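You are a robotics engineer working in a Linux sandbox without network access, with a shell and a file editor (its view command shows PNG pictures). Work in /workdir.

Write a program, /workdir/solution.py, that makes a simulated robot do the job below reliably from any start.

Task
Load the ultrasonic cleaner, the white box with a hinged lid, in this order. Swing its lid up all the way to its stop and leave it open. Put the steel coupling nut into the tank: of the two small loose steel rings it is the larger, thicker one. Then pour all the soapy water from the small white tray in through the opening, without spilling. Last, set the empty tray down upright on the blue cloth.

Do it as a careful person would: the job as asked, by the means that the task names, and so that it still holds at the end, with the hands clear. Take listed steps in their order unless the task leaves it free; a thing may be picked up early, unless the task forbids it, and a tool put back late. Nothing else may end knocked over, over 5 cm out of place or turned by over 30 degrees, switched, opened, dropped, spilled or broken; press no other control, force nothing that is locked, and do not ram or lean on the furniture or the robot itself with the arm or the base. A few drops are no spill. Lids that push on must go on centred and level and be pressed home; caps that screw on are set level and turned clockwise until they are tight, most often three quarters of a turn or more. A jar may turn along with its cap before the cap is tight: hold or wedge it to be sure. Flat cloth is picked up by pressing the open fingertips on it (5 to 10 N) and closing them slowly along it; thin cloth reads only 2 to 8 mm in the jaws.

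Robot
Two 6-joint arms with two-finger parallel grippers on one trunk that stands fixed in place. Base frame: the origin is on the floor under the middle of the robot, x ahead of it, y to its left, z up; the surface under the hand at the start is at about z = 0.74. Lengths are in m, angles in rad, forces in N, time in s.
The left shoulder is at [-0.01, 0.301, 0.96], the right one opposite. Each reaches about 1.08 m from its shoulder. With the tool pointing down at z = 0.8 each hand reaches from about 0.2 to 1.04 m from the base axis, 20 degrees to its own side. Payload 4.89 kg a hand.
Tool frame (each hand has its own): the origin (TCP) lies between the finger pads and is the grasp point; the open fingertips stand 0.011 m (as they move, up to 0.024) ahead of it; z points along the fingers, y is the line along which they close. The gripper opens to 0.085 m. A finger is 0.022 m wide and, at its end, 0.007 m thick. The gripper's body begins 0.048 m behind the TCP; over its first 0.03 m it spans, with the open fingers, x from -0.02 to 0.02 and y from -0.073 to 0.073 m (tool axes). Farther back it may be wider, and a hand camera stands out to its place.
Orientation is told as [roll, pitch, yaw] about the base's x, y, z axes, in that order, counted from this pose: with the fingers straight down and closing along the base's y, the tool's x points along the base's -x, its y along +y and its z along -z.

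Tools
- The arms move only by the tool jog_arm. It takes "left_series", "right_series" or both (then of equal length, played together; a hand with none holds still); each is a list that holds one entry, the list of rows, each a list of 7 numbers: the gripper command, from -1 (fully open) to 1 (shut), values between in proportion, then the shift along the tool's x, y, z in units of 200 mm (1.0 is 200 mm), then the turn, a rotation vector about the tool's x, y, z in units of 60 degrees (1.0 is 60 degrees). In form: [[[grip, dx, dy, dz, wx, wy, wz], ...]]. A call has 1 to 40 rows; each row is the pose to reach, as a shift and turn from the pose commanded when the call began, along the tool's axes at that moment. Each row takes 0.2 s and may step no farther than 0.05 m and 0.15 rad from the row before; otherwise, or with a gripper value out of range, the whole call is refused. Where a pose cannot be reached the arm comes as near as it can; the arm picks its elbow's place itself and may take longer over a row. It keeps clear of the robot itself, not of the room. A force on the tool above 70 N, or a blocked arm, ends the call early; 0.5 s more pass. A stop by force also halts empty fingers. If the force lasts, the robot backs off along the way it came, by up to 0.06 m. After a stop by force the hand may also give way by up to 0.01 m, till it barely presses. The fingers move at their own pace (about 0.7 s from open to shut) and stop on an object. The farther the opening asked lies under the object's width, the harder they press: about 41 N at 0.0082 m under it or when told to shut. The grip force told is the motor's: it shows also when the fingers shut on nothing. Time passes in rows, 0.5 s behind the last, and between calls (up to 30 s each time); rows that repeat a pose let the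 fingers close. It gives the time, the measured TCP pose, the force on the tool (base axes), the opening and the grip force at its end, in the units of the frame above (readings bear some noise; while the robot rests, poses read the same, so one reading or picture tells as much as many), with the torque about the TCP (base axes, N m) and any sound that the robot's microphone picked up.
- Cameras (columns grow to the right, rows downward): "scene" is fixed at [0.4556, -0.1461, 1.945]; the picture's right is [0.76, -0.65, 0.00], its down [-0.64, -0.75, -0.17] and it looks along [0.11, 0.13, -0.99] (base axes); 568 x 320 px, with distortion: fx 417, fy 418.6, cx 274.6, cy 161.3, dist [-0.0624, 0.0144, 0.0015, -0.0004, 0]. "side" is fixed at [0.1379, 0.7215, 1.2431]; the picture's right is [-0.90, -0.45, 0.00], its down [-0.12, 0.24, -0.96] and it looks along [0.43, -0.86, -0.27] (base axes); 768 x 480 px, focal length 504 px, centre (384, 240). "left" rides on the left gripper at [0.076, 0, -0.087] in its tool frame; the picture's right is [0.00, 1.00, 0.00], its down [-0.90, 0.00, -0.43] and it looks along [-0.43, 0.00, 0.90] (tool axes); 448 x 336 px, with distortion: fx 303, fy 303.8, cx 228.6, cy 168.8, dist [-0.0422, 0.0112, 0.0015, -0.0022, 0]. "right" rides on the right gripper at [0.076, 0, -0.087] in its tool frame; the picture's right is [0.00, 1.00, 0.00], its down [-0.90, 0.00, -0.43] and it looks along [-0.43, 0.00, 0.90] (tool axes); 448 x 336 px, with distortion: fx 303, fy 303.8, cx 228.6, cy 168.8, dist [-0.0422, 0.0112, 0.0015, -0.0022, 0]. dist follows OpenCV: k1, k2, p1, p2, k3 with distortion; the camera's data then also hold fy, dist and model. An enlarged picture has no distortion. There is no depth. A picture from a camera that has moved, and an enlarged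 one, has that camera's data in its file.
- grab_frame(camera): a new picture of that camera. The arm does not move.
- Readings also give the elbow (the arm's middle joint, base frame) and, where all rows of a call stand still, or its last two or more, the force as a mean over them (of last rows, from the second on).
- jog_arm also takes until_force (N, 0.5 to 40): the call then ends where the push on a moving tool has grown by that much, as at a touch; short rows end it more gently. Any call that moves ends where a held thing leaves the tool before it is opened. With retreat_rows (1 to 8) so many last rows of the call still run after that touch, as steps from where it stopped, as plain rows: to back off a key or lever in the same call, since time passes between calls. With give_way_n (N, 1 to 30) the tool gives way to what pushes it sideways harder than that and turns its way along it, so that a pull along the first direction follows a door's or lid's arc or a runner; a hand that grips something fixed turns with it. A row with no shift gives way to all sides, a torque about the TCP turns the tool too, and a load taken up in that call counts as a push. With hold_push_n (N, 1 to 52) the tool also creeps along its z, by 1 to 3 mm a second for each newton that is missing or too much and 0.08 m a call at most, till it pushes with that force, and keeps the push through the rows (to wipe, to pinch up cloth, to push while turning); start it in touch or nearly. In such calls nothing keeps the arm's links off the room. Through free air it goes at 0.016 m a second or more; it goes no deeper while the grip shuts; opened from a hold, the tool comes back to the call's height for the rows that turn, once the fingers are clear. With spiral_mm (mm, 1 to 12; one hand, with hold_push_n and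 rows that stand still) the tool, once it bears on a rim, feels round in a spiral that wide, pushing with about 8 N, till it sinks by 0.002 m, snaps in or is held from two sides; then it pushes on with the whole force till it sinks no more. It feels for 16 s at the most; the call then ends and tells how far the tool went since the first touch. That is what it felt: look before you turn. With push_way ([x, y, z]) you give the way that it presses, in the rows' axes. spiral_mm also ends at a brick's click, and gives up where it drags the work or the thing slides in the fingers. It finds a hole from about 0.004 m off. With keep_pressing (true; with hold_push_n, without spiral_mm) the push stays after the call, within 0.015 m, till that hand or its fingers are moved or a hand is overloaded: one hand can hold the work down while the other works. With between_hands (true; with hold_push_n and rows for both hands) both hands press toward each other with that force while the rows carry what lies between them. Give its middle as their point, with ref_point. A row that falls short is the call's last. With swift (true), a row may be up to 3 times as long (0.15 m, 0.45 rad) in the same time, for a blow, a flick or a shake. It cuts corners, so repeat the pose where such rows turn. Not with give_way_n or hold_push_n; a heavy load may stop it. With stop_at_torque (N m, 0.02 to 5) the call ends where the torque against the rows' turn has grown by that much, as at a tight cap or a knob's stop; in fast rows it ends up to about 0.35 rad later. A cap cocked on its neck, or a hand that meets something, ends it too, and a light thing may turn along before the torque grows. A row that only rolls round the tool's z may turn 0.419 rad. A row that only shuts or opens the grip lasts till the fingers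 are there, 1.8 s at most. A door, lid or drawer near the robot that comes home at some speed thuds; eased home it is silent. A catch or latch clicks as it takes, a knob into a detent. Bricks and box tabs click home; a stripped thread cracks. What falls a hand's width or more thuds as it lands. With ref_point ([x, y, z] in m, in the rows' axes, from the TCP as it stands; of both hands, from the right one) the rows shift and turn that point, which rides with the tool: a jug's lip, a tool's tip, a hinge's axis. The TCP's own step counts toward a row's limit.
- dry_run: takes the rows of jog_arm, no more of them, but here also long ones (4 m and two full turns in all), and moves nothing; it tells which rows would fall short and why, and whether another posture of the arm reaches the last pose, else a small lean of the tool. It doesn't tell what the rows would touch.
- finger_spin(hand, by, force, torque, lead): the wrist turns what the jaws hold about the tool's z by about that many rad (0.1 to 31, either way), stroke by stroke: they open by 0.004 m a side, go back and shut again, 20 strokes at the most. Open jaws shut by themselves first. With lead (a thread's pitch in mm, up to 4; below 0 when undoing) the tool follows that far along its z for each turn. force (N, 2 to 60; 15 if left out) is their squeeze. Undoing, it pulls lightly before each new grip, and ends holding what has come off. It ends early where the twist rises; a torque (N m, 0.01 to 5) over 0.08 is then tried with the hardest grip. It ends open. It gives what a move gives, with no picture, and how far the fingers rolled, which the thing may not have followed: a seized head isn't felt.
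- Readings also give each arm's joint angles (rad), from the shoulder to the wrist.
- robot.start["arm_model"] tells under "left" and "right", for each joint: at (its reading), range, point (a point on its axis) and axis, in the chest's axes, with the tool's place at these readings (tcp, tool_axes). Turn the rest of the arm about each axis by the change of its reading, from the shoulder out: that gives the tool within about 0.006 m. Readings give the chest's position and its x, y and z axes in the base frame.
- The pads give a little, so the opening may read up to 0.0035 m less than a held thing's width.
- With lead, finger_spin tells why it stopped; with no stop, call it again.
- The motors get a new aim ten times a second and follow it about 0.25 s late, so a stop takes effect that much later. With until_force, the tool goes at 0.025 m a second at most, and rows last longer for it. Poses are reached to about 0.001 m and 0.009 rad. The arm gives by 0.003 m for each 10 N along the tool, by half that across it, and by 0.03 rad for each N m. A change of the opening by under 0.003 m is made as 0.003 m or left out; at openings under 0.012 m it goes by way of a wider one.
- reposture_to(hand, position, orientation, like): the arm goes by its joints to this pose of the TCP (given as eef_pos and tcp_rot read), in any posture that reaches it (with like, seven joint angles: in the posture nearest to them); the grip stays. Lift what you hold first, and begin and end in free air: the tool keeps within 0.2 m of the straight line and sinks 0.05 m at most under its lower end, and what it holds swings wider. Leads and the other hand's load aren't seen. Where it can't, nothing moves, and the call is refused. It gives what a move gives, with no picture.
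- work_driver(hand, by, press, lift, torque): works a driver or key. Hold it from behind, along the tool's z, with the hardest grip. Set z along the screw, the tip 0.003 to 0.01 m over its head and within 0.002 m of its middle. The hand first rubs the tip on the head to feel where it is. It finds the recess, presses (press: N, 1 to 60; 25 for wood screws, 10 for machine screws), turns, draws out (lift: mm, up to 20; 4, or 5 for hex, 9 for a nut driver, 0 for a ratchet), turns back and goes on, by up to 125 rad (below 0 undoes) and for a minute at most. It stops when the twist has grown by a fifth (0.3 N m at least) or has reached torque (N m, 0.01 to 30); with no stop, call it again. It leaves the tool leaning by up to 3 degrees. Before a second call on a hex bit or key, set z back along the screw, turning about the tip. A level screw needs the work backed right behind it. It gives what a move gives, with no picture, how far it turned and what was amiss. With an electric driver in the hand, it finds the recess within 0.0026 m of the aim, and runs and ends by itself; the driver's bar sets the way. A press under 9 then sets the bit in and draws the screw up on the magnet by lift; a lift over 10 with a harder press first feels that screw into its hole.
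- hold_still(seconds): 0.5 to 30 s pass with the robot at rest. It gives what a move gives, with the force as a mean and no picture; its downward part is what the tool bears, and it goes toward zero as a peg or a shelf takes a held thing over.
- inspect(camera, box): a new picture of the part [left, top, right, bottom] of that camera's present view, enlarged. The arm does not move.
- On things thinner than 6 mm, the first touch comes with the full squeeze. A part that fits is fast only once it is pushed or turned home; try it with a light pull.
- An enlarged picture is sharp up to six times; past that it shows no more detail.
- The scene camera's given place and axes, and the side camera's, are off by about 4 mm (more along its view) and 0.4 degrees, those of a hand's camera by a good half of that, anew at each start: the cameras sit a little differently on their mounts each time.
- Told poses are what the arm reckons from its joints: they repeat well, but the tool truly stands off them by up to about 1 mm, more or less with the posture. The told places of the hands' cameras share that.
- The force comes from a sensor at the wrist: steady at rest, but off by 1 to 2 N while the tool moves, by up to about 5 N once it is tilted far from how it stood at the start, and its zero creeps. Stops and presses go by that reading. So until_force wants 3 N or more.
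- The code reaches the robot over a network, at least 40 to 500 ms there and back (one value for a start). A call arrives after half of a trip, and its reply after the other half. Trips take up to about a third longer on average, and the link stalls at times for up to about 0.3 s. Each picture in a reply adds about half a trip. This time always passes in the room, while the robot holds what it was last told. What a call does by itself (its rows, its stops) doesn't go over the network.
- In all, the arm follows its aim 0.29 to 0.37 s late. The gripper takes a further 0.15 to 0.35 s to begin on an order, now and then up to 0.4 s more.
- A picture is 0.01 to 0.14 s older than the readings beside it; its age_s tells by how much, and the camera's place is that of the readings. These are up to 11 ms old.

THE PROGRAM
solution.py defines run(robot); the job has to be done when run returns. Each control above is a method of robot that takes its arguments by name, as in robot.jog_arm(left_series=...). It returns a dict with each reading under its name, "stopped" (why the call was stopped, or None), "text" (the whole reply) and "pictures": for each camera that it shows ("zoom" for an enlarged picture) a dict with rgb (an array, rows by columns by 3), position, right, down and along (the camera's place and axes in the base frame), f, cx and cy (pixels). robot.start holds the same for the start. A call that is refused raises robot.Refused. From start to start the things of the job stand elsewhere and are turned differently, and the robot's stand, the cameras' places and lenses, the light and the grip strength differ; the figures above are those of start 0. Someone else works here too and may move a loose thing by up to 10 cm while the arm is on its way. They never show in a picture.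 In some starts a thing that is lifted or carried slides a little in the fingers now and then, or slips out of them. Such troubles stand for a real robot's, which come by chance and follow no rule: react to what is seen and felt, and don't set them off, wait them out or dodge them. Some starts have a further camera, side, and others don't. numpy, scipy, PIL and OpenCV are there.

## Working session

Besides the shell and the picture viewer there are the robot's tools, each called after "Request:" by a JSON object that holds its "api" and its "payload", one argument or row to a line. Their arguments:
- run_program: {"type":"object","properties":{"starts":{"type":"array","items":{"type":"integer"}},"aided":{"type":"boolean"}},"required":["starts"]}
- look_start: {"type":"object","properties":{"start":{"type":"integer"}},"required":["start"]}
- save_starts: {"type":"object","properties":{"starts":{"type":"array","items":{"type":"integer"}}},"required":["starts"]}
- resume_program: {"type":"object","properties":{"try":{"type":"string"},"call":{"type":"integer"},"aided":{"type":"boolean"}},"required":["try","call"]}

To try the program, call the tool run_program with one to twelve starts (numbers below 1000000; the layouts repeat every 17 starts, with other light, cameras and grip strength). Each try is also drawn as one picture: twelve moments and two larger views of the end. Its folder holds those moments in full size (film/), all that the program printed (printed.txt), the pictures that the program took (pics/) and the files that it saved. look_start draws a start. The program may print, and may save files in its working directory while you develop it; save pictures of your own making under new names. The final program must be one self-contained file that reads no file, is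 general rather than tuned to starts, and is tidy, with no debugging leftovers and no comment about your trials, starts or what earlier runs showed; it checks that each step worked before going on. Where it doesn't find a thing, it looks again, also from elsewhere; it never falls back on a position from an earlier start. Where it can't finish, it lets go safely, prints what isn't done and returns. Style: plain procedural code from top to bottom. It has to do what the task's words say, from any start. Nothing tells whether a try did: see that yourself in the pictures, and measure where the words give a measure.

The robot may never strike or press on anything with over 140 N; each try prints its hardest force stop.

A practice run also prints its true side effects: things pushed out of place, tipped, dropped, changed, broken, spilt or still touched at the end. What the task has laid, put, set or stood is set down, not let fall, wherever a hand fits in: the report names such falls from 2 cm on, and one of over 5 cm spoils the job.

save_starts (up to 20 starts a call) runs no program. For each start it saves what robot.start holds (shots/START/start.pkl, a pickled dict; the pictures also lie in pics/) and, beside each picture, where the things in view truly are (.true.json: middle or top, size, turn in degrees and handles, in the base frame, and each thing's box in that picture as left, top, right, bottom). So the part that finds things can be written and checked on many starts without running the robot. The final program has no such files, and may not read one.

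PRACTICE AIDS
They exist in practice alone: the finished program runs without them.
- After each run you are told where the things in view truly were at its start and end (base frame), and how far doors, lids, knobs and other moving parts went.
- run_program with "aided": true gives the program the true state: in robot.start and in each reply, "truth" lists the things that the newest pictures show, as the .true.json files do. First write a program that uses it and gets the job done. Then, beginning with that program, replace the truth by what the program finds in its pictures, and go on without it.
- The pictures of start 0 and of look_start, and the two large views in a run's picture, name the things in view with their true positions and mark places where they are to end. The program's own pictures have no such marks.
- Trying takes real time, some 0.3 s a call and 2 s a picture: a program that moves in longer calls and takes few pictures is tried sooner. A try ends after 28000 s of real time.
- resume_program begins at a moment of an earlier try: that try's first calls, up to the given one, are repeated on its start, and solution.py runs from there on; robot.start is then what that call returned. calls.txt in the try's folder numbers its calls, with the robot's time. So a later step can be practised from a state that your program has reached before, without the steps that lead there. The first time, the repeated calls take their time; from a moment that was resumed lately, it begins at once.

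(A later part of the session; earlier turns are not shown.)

Request:
{"api": "run_program", "payload": {
  "starts": [200,201,202,203,204,205,206,207,208,209,210,214]
}}

```text
start 200: the program ran to its end; ended at 236 s after 93 calls; force stops 0; side effects: none; picture: runs/020_start200/film.png
truly, at the start (base frame, m): ultrasonic cleaner lid middle [0.762, -0.246, 0.867], turned to -0.0 degrees (shut 0.0, open 100.0); coupling nut middle [0.898, -0.007, 0.748], turned -90.0 degrees; ultrasonic cleaner middle [0.771, -0.244, 0.802], turned -91.0 degrees; soapy water tray middle [0.537, -0.238, 0.761], turned 144.0 degrees; wiping cloth middle [0.417, 0.048, 0.741], its own corners [[0.294, 0.174, 0.741], [0.29, -0.065, 0.741], [0.531, -0.072, 0.741], [0.536, 0.167, 0.741]], 100% lying open
truly, at the end (base frame, m): ultrasonic cleaner lid middle [0.895, -0.249, 0.981], turned to 100.0 degrees (shut 0.0, open 100.0); coupling nut middle [0.777, -0.257, 0.789], turned -93.0 degrees; ultrasonic cleaner middle [0.771, -0.244, 0.802], turned -91.0 degrees; soapy water tray middle [0.421, 0.052, 0.762], turned 170.0 degrees; wiping cloth middle [0.417, 0.048, 0.741], its own corners [[0.294, 0.174, 0.741], [0.29, -0.065, 0.741], [0.531, -0.072, 0.741], [0.536, 0.167, 0.741]], 100% lying open
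truly, parts that move: ultrasonic cleaner lid turns from 0 (shut) to 100 (open) degrees: -0 at the start, -0 to 100 on the way, 100 at the end; front organiser lid turns from 0 (shut) to 100 (open) degrees: -0 at the start, -0 to -0 on the way, -0 at the end; lower rod holder bolt turns from 0 (shut) to 360 (open) degrees: 0 at the start, 0 to 0 on the way, 0 at the end; lower rod holder slides from 0 (shut) to 170 (open) mm: 0 at the start, 0 to 0 on the way, 0 at the end; upper rod holder bolt turns from 0 (shut) to 360 (open) degrees: 0 at the start, 0 to 0 on the way, 0 at the end; dewar bail turns from -152 (shut) to 152 (open) degrees: 150.3 at the start, 150.3 to 150.3 on the way, 150.3 at the end; second organiser lid turns from 0 (shut) to 100 (open) degrees: -0 at the start, -0 to -0 on the way, -0 at the end; third organiser lid turns from 0 (shut) to 100 (open) degrees: -0 at the start, -0 to -0 on the way, -0 at the end
Done: the lid is up, the nut and the water are in the tank, and the tray stands on the cloth.

start 201: the program ran to its end; ended at 202 s after 90 calls; force stops 0; side effects: none; picture: runs/020_start201/film.png
truly, at the start (base frame, m): ultrasonic cleaner lid middle [0.812, -0.246, 0.867], turned to -0.0 degrees (shut 0.0, open 100.0); coupling nut middle [0.948, -0.007, 0.748], turned -90.0 degrees; ultrasonic cleaner middle [0.821, -0.244, 0.802], turned -91.0 degrees; soapy water tray middle [0.618, -0.195, 0.761], turned -94.0 degrees; wiping cloth middle [0.467, 0.048, 0.741], its own corners [[0.344, 0.174, 0.741], [0.34, -0.065, 0.741], [0.581, -0.072, 0.741], [0.586, 0.167, 0.741]], 100% lying open
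truly, at the end (base frame, m): ultrasonic cleaner lid middle [0.945, -0.249, 0.981], turned to 100.0 degrees (shut 0.0, open 100.0); coupling nut middle [0.829, -0.258, 0.789], turned -104.0 degrees; ultrasonic cleaner middle [0.821, -0.244, 0.802], turned -91.0 degrees; soapy water tray middle [0.467, 0.043, 0.762], turned -120.0 degrees; wiping cloth middle [0.467, 0.048, 0.741], its own corners [[0.344, 0.174, 0.741], [0.34, -0.065, 0.741], [0.581, -0.072, 0.741], [0.586, 0.167, 0.741]], 100% lying open
truly, parts that move: ultrasonic cleaner lid turns from 0 (shut) to 100 (open) degrees: -0 at the start, -0 to 100 on the way, 100 at the end; lower rod holder bolt turns from 0 (shut) to 360 (open) degrees: 0 at the start, 0 to 0 on the way, 0 at the end; lower rod holder slides from 0 (shut) to 170 (open) mm: 0 at the start, 0 to 0 on the way, 0 at the end; upper rod holder bolt turns from 0 (shut) to 360 (open) degrees: 0 at the start, 0 to 0 on the way, 0 at the end; dewar bail turns from -152 (shut) to 152 (open) degrees: 150.3 at the start, 150.3 to 150.3 on the way, 150.3 at the end; front organiser lid turns from 0 (shut) to 100 (open) degrees: -0 at the start, -0 to -0 on the way, -0 at the end; second organiser lid turns from 0 (shut) to 100 (open) degrees: -0 at the start, -0 to -0 on the way, -0 at the end; third organiser lid turns from 0 (shut) to 100 (open) degrees: -0 at the start, -0 to -0 on the way, -0 at the end
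Done: the lid is up, the nut and the water are in the tank, and the tray stands on the cloth.

start 202: the program ran to its end; ended at 214 s after 93 calls; force stops 0; side effects: none; picture: runs/020_start202/film.png
truly, at the start (base frame, m): ultrasonic cleaner lid middle [0.762, -0.196, 0.867], turned to -0.0 degrees (shut 0.0, open 100.0); coupling nut middle [0.898, 0.042, 0.748], turned -90.0 degrees; ultrasonic cleaner middle [0.771, -0.194, 0.802], turned -92.0 degrees; soapy water tray middle [0.546, -0.177, 0.761], turned -105.0 degrees; wiping cloth middle [0.417, 0.098, 0.741], its own corners [[0.295, 0.224, 0.741], [0.29, -0.015, 0.741], [0.531, -0.022, 0.741], [0.536, 0.217, 0.741]], 100% lying open
truly, at the end (base frame, m): ultrasonic cleaner lid middle [0.895, -0.199, 0.981], turned to 100.0 degrees (shut 0.0, open 100.0); coupling nut middle [0.778, -0.207, 0.789], turned -101.0 degrees; ultrasonic cleaner middle [0.771, -0.194, 0.802], turned -92.0 degrees; soapy water tray middle [0.419, 0.094, 0.762], turned -120.0 degrees; wiping cloth middle [0.417, 0.098, 0.741], its own corners [[0.295, 0.224, 0.741], [0.29, -0.015, 0.741], [0.531, -0.022, 0.741], [0.536, 0.217, 0.741]], 100% lying open
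truly, parts that move: ultrasonic cleaner lid turns from 0 (shut) to 100 (open) degrees: -0 at the start, -0 to 100 on the way, 100 at the end; front organiser lid turns from 0 (shut) to 100 (open) degrees: -0 at the start, -0 to -0 on the way, -0 at the end; lower rod holder bolt turns from 0 (shut) to 360 (open) degrees: 0 at the start, 0 to 0 on the way, 0 at the end; lower rod holder slides from 0 (shut) to 170 (open) mm: 0 at the start, 0 to 0 on the way, 0 at the end; ultrasonic cleaner start key slides from 0 (shut) to 2 (open) mm: -0 at the start, -0 to -0 on the way, -0 at the end; dewar bail turns from -152 (shut) to 152 (open) degrees: 150.3 at the start, 150.3 to 150.3 on the way, 150.3 at the end; second organiser lid turns from 0 (shut) to 100 (open) degrees: -0 at the start, -0 to -0 on the way, -0 at the end; third organiser lid turns from 0 (shut) to 100 (open) degrees: -0 at the start, -0 to -0 on the way, -0 at the end
Done: the lid is up, the nut and the water are in the tank, and the tray stands on the cloth.

start 203: the program ran to its end; ended at 341 s after 180 calls; force stops 0; side effects: none; picture: runs/020_start203/film.png
truly, at the start (base frame, m): ultrasonic cleaner lid middle [0.712, -0.146, 0.867], turned to -0.0 degrees (shut 0.0, open 100.0); coupling nut middle [0.848, 0.092, 0.748], turned -90.0 degrees; ultrasonic cleaner middle [0.721, -0.144, 0.802], turned -92.0 degrees; soapy water tray middle [0.486, -0.202, 0.761], turned 84.0 degrees; wiping cloth middle [0.367, 0.148, 0.741], its own corners [[0.245, 0.274, 0.741], [0.24, 0.035, 0.741], [0.481, 0.028, 0.741], [0.486, 0.267, 0.741]], 100% lying open
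truly, at the end (base frame, m): ultrasonic cleaner lid middle [0.845, -0.149, 0.981], turned to 100.0 degrees (shut 0.0, open 100.0); coupling nut middle [0.732, -0.157, 0.789], turned -109.0 degrees; ultrasonic cleaner middle [0.721, -0.144, 0.802], turned -92.0 degrees; soapy water tray middle [0.339, 0.158, 0.762], turned 60.0 degrees; wiping cloth middle [0.367, 0.148, 0.741], its own corners [[0.245, 0.274, 0.741], [0.24, 0.035, 0.741], [0.481, 0.028, 0.741], [0.486, 0.267, 0.741]], 100% lying open
truly, parts that move: ultrasonic cleaner lid turns from 0 (shut) to 100 (open) degrees: -0 at the start, -0 to 100 on the way, 100 at the end; front organiser lid turns from 0 (shut) to 100 (open) degrees: -0 at the start, -0 to -0 on the way, -0 at the end; lower rod holder bolt turns from 0 (shut) to 360 (open) degrees: 0 at the start, 0 to 0 on the way, 0 at the end; lower rod holder slides from 0 (shut) to 170 (open) mm: 0 at the start, 0 to 0 on the way, 0 at the end; ultrasonic cleaner start key slides from 0 (shut) to 2 (open) mm: -0 at the start, -0 to -0 on the way, -0 at the end; upper rod holder bolt turns from 0 (shut) to 360 (open) degrees: 0 at the start, 0 to 0 on the way, 0 at the end; dewar bail turns from -152 (shut) to 152 (open) degrees: 150.3 at the start, 150.3 to 150.3 on the way, 150.3 at the end; second organiser lid turns from 0 (shut) to 100 (open) degrees: -0 at the start, -0 to -0 on the way, -0 at the end
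Done: the lid is up, the nut and the water are in the tank, and the tray stands on the cloth.

start 204: the program ran to its end; ended at 215 s after 91 calls; force stops 0; side effects: none; picture: runs/020_start204/film.png
truly, at the start (base frame, m): ultrasonic cleaner lid middle [0.762, -0.196, 0.867], turned to -0.0 degrees (shut 0.0, open 100.0); coupling nut middle [0.898, 0.042, 0.748], turned -90.0 degrees; ultrasonic cleaner middle [0.771, -0.194, 0.802], turned -92.0 degrees; soapy water tray middle [0.554, -0.184, 0.761], turned 5.0 degrees; wiping cloth middle [0.417, 0.098, 0.741], its own corners [[0.295, 0.224, 0.741], [0.29, -0.015, 0.741], [0.531, -0.022, 0.741], [0.536, 0.217, 0.741]], 100% lying open
truly, at the end (base frame, m): ultrasonic cleaner lid middle [0.895, -0.199, 0.981], turned to 100.0 degrees (shut 0.0, open 100.0); coupling nut middle [0.78, -0.21, 0.789], turned -106.0 degrees; ultrasonic cleaner middle [0.771, -0.194, 0.802], turned -92.0 degrees; soapy water tray middle [0.414, 0.095, 0.762], turned 60.0 degrees; wiping cloth middle [0.417, 0.098, 0.741], its own corners [[0.295, 0.224, 0.741], [0.29, -0.015, 0.741], [0.531, -0.022, 0.741], [0.536, 0.217, 0.741]], 100% lying open
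truly, parts that move: ultrasonic cleaner lid turns from 0 (shut) to 100 (open) degrees: -0 at the start, -0 to 100 on the way, 100 at the end; front organiser lid turns from 0 (shut) to 100 (open) degrees: -0 at the start, -0 to -0 on the way, -0 at the end; lower rod holder bolt turns from 0 (shut) to 360 (open) degrees: 0 at the start, 0 to 0 on the way, 0 at the end; lower rod holder slides from 0 (shut) to 170 (open) mm: 0 at the start, 0 to 0 on the way, 0 at the end; ultrasonic cleaner start key slides from 0 (shut) to 2 (open) mm: -0 at the start, -0 to -0 on the way, -0 at the end; dewar bail turns from -152 (shut) to 152 (open) degrees: 150.3 at the start, 150.3 to 150.3 on the way, 150.3 at the end; second organiser lid turns from 0 (shut) to 100 (open) degrees: -0 at the start, -0 to -0 on the way, -0 at the end; third organiser lid turns from 0 (shut) to 100 (open) degrees: -0 at the start, -0 to -0 on the way, -0 at the end
Done: the lid is up, the nut and the water are in the tank, and the tray stands on the cloth.

start 205: the program ran to its end; ended at 215 s after 93 calls; force stops 0; side effects: none; picture: runs/020_start205/film.png
truly, at the start (base frame, m): ultrasonic cleaner lid middle [0.762, -0.196, 0.867], turned to -0.0 degrees (shut 0.0, open 100.0); coupling nut middle [0.898, 0.042, 0.748], turned -90.0 degrees; ultrasonic cleaner middle [0.771, -0.194, 0.802], turned -92.0 degrees; soapy water tray middle [0.539, -0.163, 0.761], turned 43.0 degrees; wiping cloth middle [0.417, 0.098, 0.741], its own corners [[0.295, 0.224, 0.741], [0.29, -0.015, 0.741], [0.531, -0.022, 0.741], [0.536, 0.217, 0.741]], 100% lying open
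truly, at the end (base frame, m): ultrasonic cleaner lid middle [0.895, -0.199, 0.981], turned to 100.0 degrees (shut 0.0, open 100.0); coupling nut middle [0.779, -0.207, 0.789], turned -107.0 degrees; ultrasonic cleaner middle [0.771, -0.194, 0.802], turned -92.0 degrees; soapy water tray middle [0.42, 0.1, 0.762], turned 60.0 degrees; wiping cloth middle [0.417, 0.098, 0.741], its own corners [[0.295, 0.224, 0.741], [0.29, -0.015, 0.741], [0.531, -0.022, 0.741], [0.536, 0.217, 0.741]], 100% lying open
truly, parts that move: ultrasonic cleaner lid turns from 0 (shut) to 100 (open) degrees: -0 at the start, -0 to 100 on the way, 100 at the end; front organiser lid turns from 0 (shut) to 100 (open) degrees: -0 at the start, -0 to -0 on the way, -0 at the end; lower rod holder bolt turns from 0 (shut) to 360 (open) degrees: 0 at the start, 0 to 0 on the way, 0 at the end; lower rod holder slides from 0 (shut) to 170 (open) mm: 0 at the start, 0 to 0 on the way, 0 at the end; ultrasonic cleaner start key slides from 0 (shut) to 2 (open) mm: -0 at the start, -0 to -0 on the way, -0 at the end; upper rod holder bolt turns from 0 (shut) to 360 (open) degrees: 0 at the start, 0 to 0 on the way, 0 at the end; dewar bail turns from -152 (shut) to 152 (open) degrees: 150.3 at the start, 150.3 to 150.3 on the way, 150.3 at the end; second organiser lid turns from 0 (shut) to 100 (open) degrees: -0 at the start, -0 to -0 on the way, -0 at the end
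Done: the lid is up, the nut and the water are in the tank, and the tray stands on the cloth.

start 206: the program ran to its end; ended at 217 s after 95 calls; force stops 0; side effects: none; picture: runs/020_start206/film.png
truly, at the start (base frame, m): ultrasonic cleaner lid middle [0.762, -0.246, 0.867], turned to -0.0 degrees (shut 0.0, open 100.0); coupling nut middle [0.898, -0.008, 0.748], turned -90.0 degrees; ultrasonic cleaner middle [0.771, -0.244, 0.802], turned -92.0 degrees; soapy water tray middle [0.534, -0.292, 0.761], turned -141.0 degrees; wiping cloth middle [0.417, 0.048, 0.741], its own corners [[0.294, 0.174, 0.741], [0.29, -0.065, 0.741], [0.531, -0.072, 0.741], [0.536, 0.167, 0.741]], 100% lying open
truly, at the end (base frame, m): ultrasonic cleaner lid middle [0.895, -0.249, 0.981], turned to 100.0 degrees (shut 0.0, open 100.0); coupling nut middle [0.777, -0.26, 0.789], turned -104.0 degrees; ultrasonic cleaner middle [0.771, -0.244, 0.802], turned -92.0 degrees; soapy water tray middle [0.424, 0.051, 0.762], turned -120.0 degrees; wiping cloth middle [0.417, 0.048, 0.741], its own corners [[0.294, 0.174, 0.741], [0.29, -0.065, 0.741], [0.531, -0.072, 0.741], [0.536, 0.167, 0.741]], 100% lying open
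truly, parts that move: ultrasonic cleaner lid turns from 0 (shut) to 100 (open) degrees: -0 at the start, -0 to 100 on the way, 100 at the end; front organiser lid turns from 0 (shut) to 100 (open) degrees: -0 at the start, -0 to -0 on the way, -0 at the end; lower rod holder bolt turns from 0 (shut) to 360 (open) degrees: 0 at the start, 0 to 0 on the way, 0 at the end; lower rod holder slides from 0 (shut) to 170 (open) mm: 0 at the start, 0 to 0 on the way, 0 at the end; ultrasonic cleaner start key slides from 0 (shut) to 2 (open) mm: -0 at the start, -0 to -0 on the way, -0 at the end; upper rod holder bolt turns from 0 (shut) to 360 (open) degrees: 0 at the start, 0 to 0 on the way, 0 at the end; dewar bail turns from -152 (shut) to 152 (open) degrees: 150.3 at the start, 150.3 to 150.3 on the way, 150.3 at the end; second organiser lid turns from 0 (shut) to 100 (open) degrees: -0 at the start, -0 to -0 on the way, -0 at the end
Done: the lid is up, the nut and the water are in the tank, and the tray stands on the cloth.

start 207: the program ran to its end; ended at 203 s after 93 calls; force stops 0; side effects: none; picture: runs/020_start207/film.png
truly, at the start (base frame, m): ultrasonic cleaner lid middle [0.812, -0.196, 0.867], turned to -0.0 degrees (shut 0.0, open 100.0); coupling nut middle [0.948, 0.042, 0.748], turned -90.0 degrees; ultrasonic cleaner middle [0.821, -0.194, 0.802], turned -92.0 degrees; soapy water tray middle [0.591, -0.139, 0.761], turned -100.0 degrees; wiping cloth middle [0.467, 0.098, 0.741], its own corners [[0.345, 0.224, 0.741], [0.34, -0.015, 0.741], [0.581, -0.022, 0.741], [0.586, 0.217, 0.741]], 100% lying open
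truly, at the end (base frame, m): ultrasonic cleaner lid middle [0.945, -0.199, 0.981], turned to 100.0 degrees (shut 0.0, open 100.0); coupling nut middle [0.83, -0.21, 0.789], turned -107.0 degrees; ultrasonic cleaner middle [0.821, -0.194, 0.802], turned -92.0 degrees; soapy water tray middle [0.468, 0.098, 0.762], turned -120.0 degrees; wiping cloth middle [0.467, 0.098, 0.741], its own corners [[0.345, 0.224, 0.741], [0.34, -0.015, 0.741], [0.581, -0.022, 0.741], [0.586, 0.217, 0.741]], 100% lying open
truly, parts that move: ultrasonic cleaner lid turns from 0 (shut) to 100 (open) degrees: -0 at the start, -0 to 100 on the way, 100 at the end; lower rod holder bolt turns from 0 (shut) to 360 (open) degrees: 0 at the start, 0 to 0 on the way, 0 at the end; lower rod holder slides from 0 (shut) to 170 (open) mm: 0 at the start, 0 to 0 on the way, 0 at the end; ultrasonic cleaner start key slides from 0 (shut) to 2 (open) mm: -0 at the start, -0 to -0 on the way, -0 at the end; upper rod holder bolt turns from 0 (shut) to 360 (open) degrees: 0 at the start, 0 to 0 on the way, 0 at the end; dewar bail turns from -152 (shut) to 152 (open) degrees: 150.3 at the start, 150.3 to 150.3 on the way, 150.3 at the end; front organiser lid turns from 0 (shut) to 100 (open) degrees: -0 at the start, -0 to -0 on the way, -0 at the end; second organiser lid turns from 0 (shut) to 100 (open) degrees: -0 at the start, -0 to -0 on the way, -0 at the end
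Done: the lid is up, the nut and the water are in the tank, and the tray stands on the cloth.

start 208: the program ran to its end; ended at 202 s after 91 calls; force stops 0; side effects: none; picture: runs/020_start208/film.png
truly, at the start (base frame, m): ultrasonic cleaner lid middle [0.812, -0.196, 0.867], turned to -0.0 degrees (shut 0.0, open 100.0); coupling nut middle [0.948, 0.042, 0.748], turned -90.0 degrees; ultrasonic cleaner middle [0.821, -0.194, 0.802], turned -92.0 degrees; soapy water tray middle [0.587, -0.149, 0.761], turned 69.0 degrees; wiping cloth middle [0.467, 0.098, 0.741], its own corners [[0.345, 0.224, 0.741], [0.34, -0.015, 0.741], [0.581, -0.022, 0.741], [0.586, 0.217, 0.741]], 100% lying open
truly, at the end (base frame, m): ultrasonic cleaner lid middle [0.945, -0.199, 0.981], turned to 100.0 degrees (shut 0.0, open 100.0); coupling nut middle [0.83, -0.208, 0.789], turned -101.0 degrees; ultrasonic cleaner middle [0.821, -0.194, 0.802], turned -92.0 degrees; soapy water tray middle [0.467, 0.1, 0.762], turned 60.0 degrees; wiping cloth middle [0.467, 0.098, 0.741], its own corners [[0.345, 0.224, 0.741], [0.34, -0.015, 0.741], [0.581, -0.022, 0.741], [0.586, 0.217, 0.741]], 100% lying open
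truly, parts that move: ultrasonic cleaner lid turns from 0 (shut) to 100 (open) degrees: -0 at the start, -0 to 100 on the way, 100 at the end; lower rod holder bolt turns from 0 (shut) to 360 (open) degrees: 0 at the start, 0 to 0 on the way, 0 at the end; lower rod holder slides from 0 (shut) to 170 (open) mm: 0 at the start, 0 to 0 on the way, 0 at the end; ultrasonic cleaner start key slides from 0 (shut) to 2 (open) mm: -0 at the start, -0 to -0 on the way, -0 at the end; upper rod holder bolt turns from 0 (shut) to 360 (open) degrees: 0 at the start, 0 to 0 on the way, 0 at the end; dewar bail turns from -152 (shut) to 152 (open) degrees: 150.3 at the start, 150.3 to 150.3 on the way, 150.3 at the end; front organiser lid turns from 0 (shut) to 100 (open) degrees: -0 at the start, -0 to -0 on the way, -0 at the end; second organiser lid turns from 0 (shut) to 100 (open) degrees: -0 at the start, -0 to -0 on the way, -0 at the end
Done: the lid is up, the nut and the water are in the tank, and the tray stands on the cloth.

start 209: the program ran to its end; ended at 245 s after 92 calls; force stops 0; side effects: none; picture: runs/020_start209/film.png
truly, at the start (base frame, m): ultrasonic cleaner lid middle [0.712, -0.196, 0.867], turned to -0.0 degrees (shut 0.0, open 100.0); coupling nut middle [0.848, 0.042, 0.748], turned -90.0 degrees; ultrasonic cleaner middle [0.721, -0.194, 0.802], turned -92.0 degrees; soapy water tray middle [0.505, -0.175, 0.761], turned 79.0 degrees; wiping cloth middle [0.367, 0.098, 0.741], its own corners [[0.245, 0.224, 0.741], [0.24, -0.015, 0.741], [0.481, -0.022, 0.741], [0.486, 0.217, 0.741]], 100% lying open
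truly, at the end (base frame, m): ultrasonic cleaner lid middle [0.845, -0.199, 0.981], turned to 100.0 degrees (shut 0.0, open 100.0); coupling nut middle [0.732, -0.21, 0.789], turned -105.0 degrees; ultrasonic cleaner middle [0.721, -0.194, 0.802], turned -92.0 degrees; soapy water tray middle [0.372, 0.096, 0.762], turned 60.0 degrees; wiping cloth middle [0.367, 0.098, 0.741], its own corners [[0.245, 0.224, 0.741], [0.24, -0.015, 0.741], [0.481, -0.022, 0.741], [0.486, 0.217, 0.741]], 100% lying open
truly, parts that move: ultrasonic cleaner lid turns from 0 (shut) to 100 (open) degrees: -0 at the start, -0 to 100 on the way, 100 at the end; front organiser lid turns from 0 (shut) to 100 (open) degrees: -0 at the start, -0 to -0 on the way, -0 at the end; second organiser lid turns from 0 (shut) to 100 (open) degrees: -0 at the start, -0 to -0 on the way, -0 at the end; lower rod holder bolt turns from 0 (shut) to 360 (open) degrees: 0 at the start, 0 to 0 on the way, 0 at the end; lower rod holder slides from 0 (shut) to 170 (open) mm: 0 at the start, 0 to 0 on the way, 0 at the end; ultrasonic cleaner start key slides from 0 (shut) to 2 (open) mm: -0 at the start, -0 to -0 on the way, -0 at the end; dewar bail turns from -152 (shut) to 152 (open) degrees: 150.3 at the start, 150.3 to 150.3 on the way, 150.3 at the end; third organiser lid turns from 0 (shut) to 100 (open) degrees: -0 at the start, -0 to -0 on the way, -0 at the end
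Done: the lid is up, the nut and the water are in the tank, and the tray stands on the cloth.

start 210: the program ran to its end; ended at 214 s after 92 calls; force stops 0; side effects: none; picture: runs/020_start210/film.png
truly, at the start (base frame, m): ultrasonic cleaner lid middle [0.812, -0.146, 0.867], turned to -0.0 degrees (shut 0.0, open 100.0); coupling nut middle [0.948, 0.092, 0.748], turned -90.0 degrees; ultrasonic cleaner middle [0.821, -0.144, 0.802], turned -92.0 degrees; soapy water tray middle [0.598, -0.108, 0.761], turned 139.0 degrees; wiping cloth middle [0.467, 0.148, 0.741], its own corners [[0.345, 0.274, 0.741], [0.34, 0.035, 0.741], [0.581, 0.028, 0.741], [0.586, 0.267, 0.741]], 100% lying open
truly, at the end (base frame, m): ultrasonic cleaner lid middle [0.945, -0.149, 0.981], turned to 100.0 degrees (shut 0.0, open 100.0); coupling nut middle [0.832, -0.158, 0.789], turned -109.0 degrees; ultrasonic cleaner middle [0.821, -0.144, 0.802], turned -92.0 degrees; soapy water tray middle [0.468, 0.148, 0.762], turned 170.0 degrees; wiping cloth middle [0.467, 0.148, 0.741], its own corners [[0.345, 0.274, 0.741], [0.34, 0.035, 0.741], [0.581, 0.028, 0.741], [0.586, 0.267, 0.741]], 100% lying open
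truly, parts that move: ultrasonic cleaner lid turns from 0 (shut) to 100 (open) degrees: -0 at the start, -0 to 100 on the way, 100 at the end; lower rod holder bolt turns from 0 (shut) to 360 (open) degrees: 0 at the start, 0 to 0 on the way, 0 at the end; lower rod holder slides from 0 (shut) to 170 (open) mm: 0 at the start, 0 to 0 on the way, 0 at the end; ultrasonic cleaner start key slides from 0 (shut) to 2 (open) mm: -0 at the start, -0 to -0 on the way, -0 at the end; upper rod holder bolt turns from 0 (shut) to 360 (open) degrees: 0 at the start, 0 to 0 on the way, 0 at the end; dewar bail turns from -152 (shut) to 152 (open) degrees: 150.3 at the start, 150.3 to 150.3 on the way, 150.3 at the end; front organiser lid turns from 0 (shut) to 100 (open) degrees: -0 at the start, -0 to -0 on the way, -0 at the end; second organiser lid turns from 0 (shut) to 100 (open) degrees: -0 at the start, -0 to -0 on the way, -0 at the end
Done: the lid is up, the nut and the water are in the tank, and the tray stands on the cloth.

start 214: the program ran to its end; ended at 246 s after 93 calls; force stops 0; side effects: none; picture: runs/020_start214/film.png
truly, at the start (base frame, m): ultrasonic cleaner lid middle [0.812, -0.246, 0.867], turned to -0.0 degrees (shut 0.0, open 100.0); coupling nut middle [0.948, -0.008, 0.748], turned -90.0 degrees; ultrasonic cleaner middle [0.821, -0.244, 0.802], turned -92.0 degrees; soapy water tray middle [0.595, -0.287, 0.761], turned -1.0 degrees; wiping cloth middle [0.467, 0.048, 0.741], its own corners [[0.344, 0.174, 0.741], [0.34, -0.065, 0.741], [0.581, -0.072, 0.741], [0.586, 0.167, 0.741]], 100% lying open
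truly, at the end (base frame, m): ultrasonic cleaner lid middle [0.945, -0.249, 0.981], turned to 100.0 degrees (shut 0.0, open 100.0); coupling nut middle [0.83, -0.262, 0.789], turned -104.0 degrees; ultrasonic cleaner middle [0.821, -0.244, 0.802], turned -91.0 degrees; soapy water tray middle [0.47, 0.049, 0.762], turned 60.0 degrees; wiping cloth middle [0.467, 0.048, 0.741], its own corners [[0.344, 0.174, 0.741], [0.34, -0.065, 0.741], [0.581, -0.072, 0.741], [0.586, 0.167, 0.741]], 100% lying open
truly, parts that move: ultrasonic cleaner lid turns from 0 (shut) to 100 (open) degrees: -0 at the start, -0 to 100 on the way, 100 at the end; lower rod holder bolt turns from 0 (shut) to 360 (open) degrees: 0 at the start, 0 to 0 on the way, 0 at the end; lower rod holder slides from 0 (shut) to 170 (open) mm: 0 at the start, 0 to 0 on the way, 0 at the end; ultrasonic cleaner start key slides from 0 (shut) to 2 (open) mm: -0 at the start, -0 to -0 on the way, -0 at the end; dewar bail turns from -152 (shut) to 152 (open) degrees: 150.3 at the start, 150.3 to 150.3 on the way, 150.3 at the end; front organiser lid turns from 0 (shut) to 100 (open) degrees: -0 at the start, -0 to -0 on the way, -0 at the end; second organiser lid turns from 0 (shut) to 100 (open) degrees: -0 at the start, -0 to -0 on the way, -0 at the end; third organiser lid turns from 0 (shut) to 100 (open) degrees: -0 at the start, -0 to -0 on the way, -0 at the end
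Done: the lid is up, the nut and the water are in the tank, and the tray stands on the cloth.
```

```bash
cd /workdir; python dev/stat.py 020 | cut -c1-220
```

```text
LOWER #1                                 n=12 min [(-0.0003, '203'), (-0.0001, '201')] med 0.0005 max (0.0042, '208')
LOWER #2                                 n=12 min [(0.0004, '207'), (0.0008, '210')] med 0.0023 max (0.0221, '203')
POUR #1                                  n=12 min [(0.7, '203'), (1.0, '200')] med 1.4 max (2.1, '206')
RINGS 0.005 0.740                        n=12 min [(0.87, '203'), (0.87, '205')] med 0.89 max (0.91, '201')
RINGS 0.005 0.781                        n=12 min [(0.92, '207'), (0.92, '208')] med 0.94 max (0.96, '204')
RINGS 0.010 0.740                        n=24 min [(0.82, '201'), (0.82, '205')] med 0.87 max (0.92, '207')
RINGS 0.080 0.781                        n=12 min [(0.79, '202'), (0.81, '208')] med 0.85 max (0.91, '210')
RINGS 0.110 0.740                        n=12 min [(0.76, '208'), (0.79, '201')] med 0.87 max (0.9, '200')
RINGS 0.190 0.740                        n=12 min [(0.56, '208'), (0.59, '201')] med 0.69 max (0.74, '206')
RINGS 2nd 0.005 0.740                    n=12 min [(0.05, '207'), (0.06, '210')] med 0.09 max (0.13, '204')
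RINGS 2nd 0.005 0.781                    n=12 min [(0.01, '202'), (0.01, '203')] med 0.03 max (0.06, '206')
RINGS 2nd 0.010 0.740                    n=24 min [(0.04, '203'), (0.04, '204')] med 0.06 max (0.12, '201')
RINGS 2nd 0.080 0.781                    n=12 min [(0.12, '201'), (0.12, '209')] med 0.15 max (0.17, '202')
RINGS 2nd 0.110 0.740                    n=12 min [(0.33, '208'), (0.33, '214')] med 0.38 max (0.42, '206')
RINGS 2nd 0.190 0.740                    n=12 min [(0.28, '208'), (0.29, '209')] med 0.34 max (0.36, '210')
SHOWS cleaner 0.000 #1 good              n=12 min [(0.88, '203'), (0.88, '208')] med 0.9 max (0.92, '204')
SHOWS cleaner 0.000 #2 good              n=12 min [(0.75, '202'), (0.75, '203')] med 0.75 max (0.79, '206')
SHOWS cleaner 0.018 #1 good              n=12 min [(0.92, '206'), (0.98, '201')] med 1.0 max (1.0, '209')
SHOWS cloth 0.000 #1 good                n=12 min [(0.75, '203'), (0.85, '209')] med 1.0 max (1.0, '214')
SHOWS cloth 0.000 #2 good                n=12 min [(0.75, '203'), (0.9, '209')] med 1.0 max (1.0, '214')
SHOWS cloth 0.024 #1 good                n=12 min [(1.0, '200'), (1.0, '201')] med 1.0 max (1.0, '214')
SHOWS cloth 0.024 #2 good                n=1 min [(0.75, '203')] med 0.75 max (0.75, '203')
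SHOWS cloth 0.024 #3 good                n=43 min [(0.75, '203'), (0.75, '203')] med 0.79 max (1.0, '203')
SHOWS open cleaner 0.005 #1 good         n=12 min [(0.91, '200'), (0.91, '201')] med 0.92 max (0.94, '214')
SHOWS tank 0.007 #1 good                 n=12 min [(1.0, '200'), (1.0, '201')] med 1.0 max (1.0, '214')
SHOWS tray 0.000 #1 good                 n=12 min [(1.0, '200'), (1.0, '201')] med 1.0 max (1.0, '214')
SHOWS tray 0.000 #2 good                 n=12 min [(1.0, '200'), (1.0, '201')] med 1.0 max (1.0, '214')
SHOWS tray 0.000 #3 good                 n=12 min [(1.0, '200'), (1.0, '201')] med 1.0 max (1.0, '214')
SHOWS tray 0.003 #1 good                 n=12 min [(0.77, '200'), (0.77, '206')] med 0.98 max (1.0, '209')
SHOWS tray 0.012 #1 good                 n=12 min [(0.83, '204'), (0.85, '201')] med 1.0 max (1.0, '214')
```

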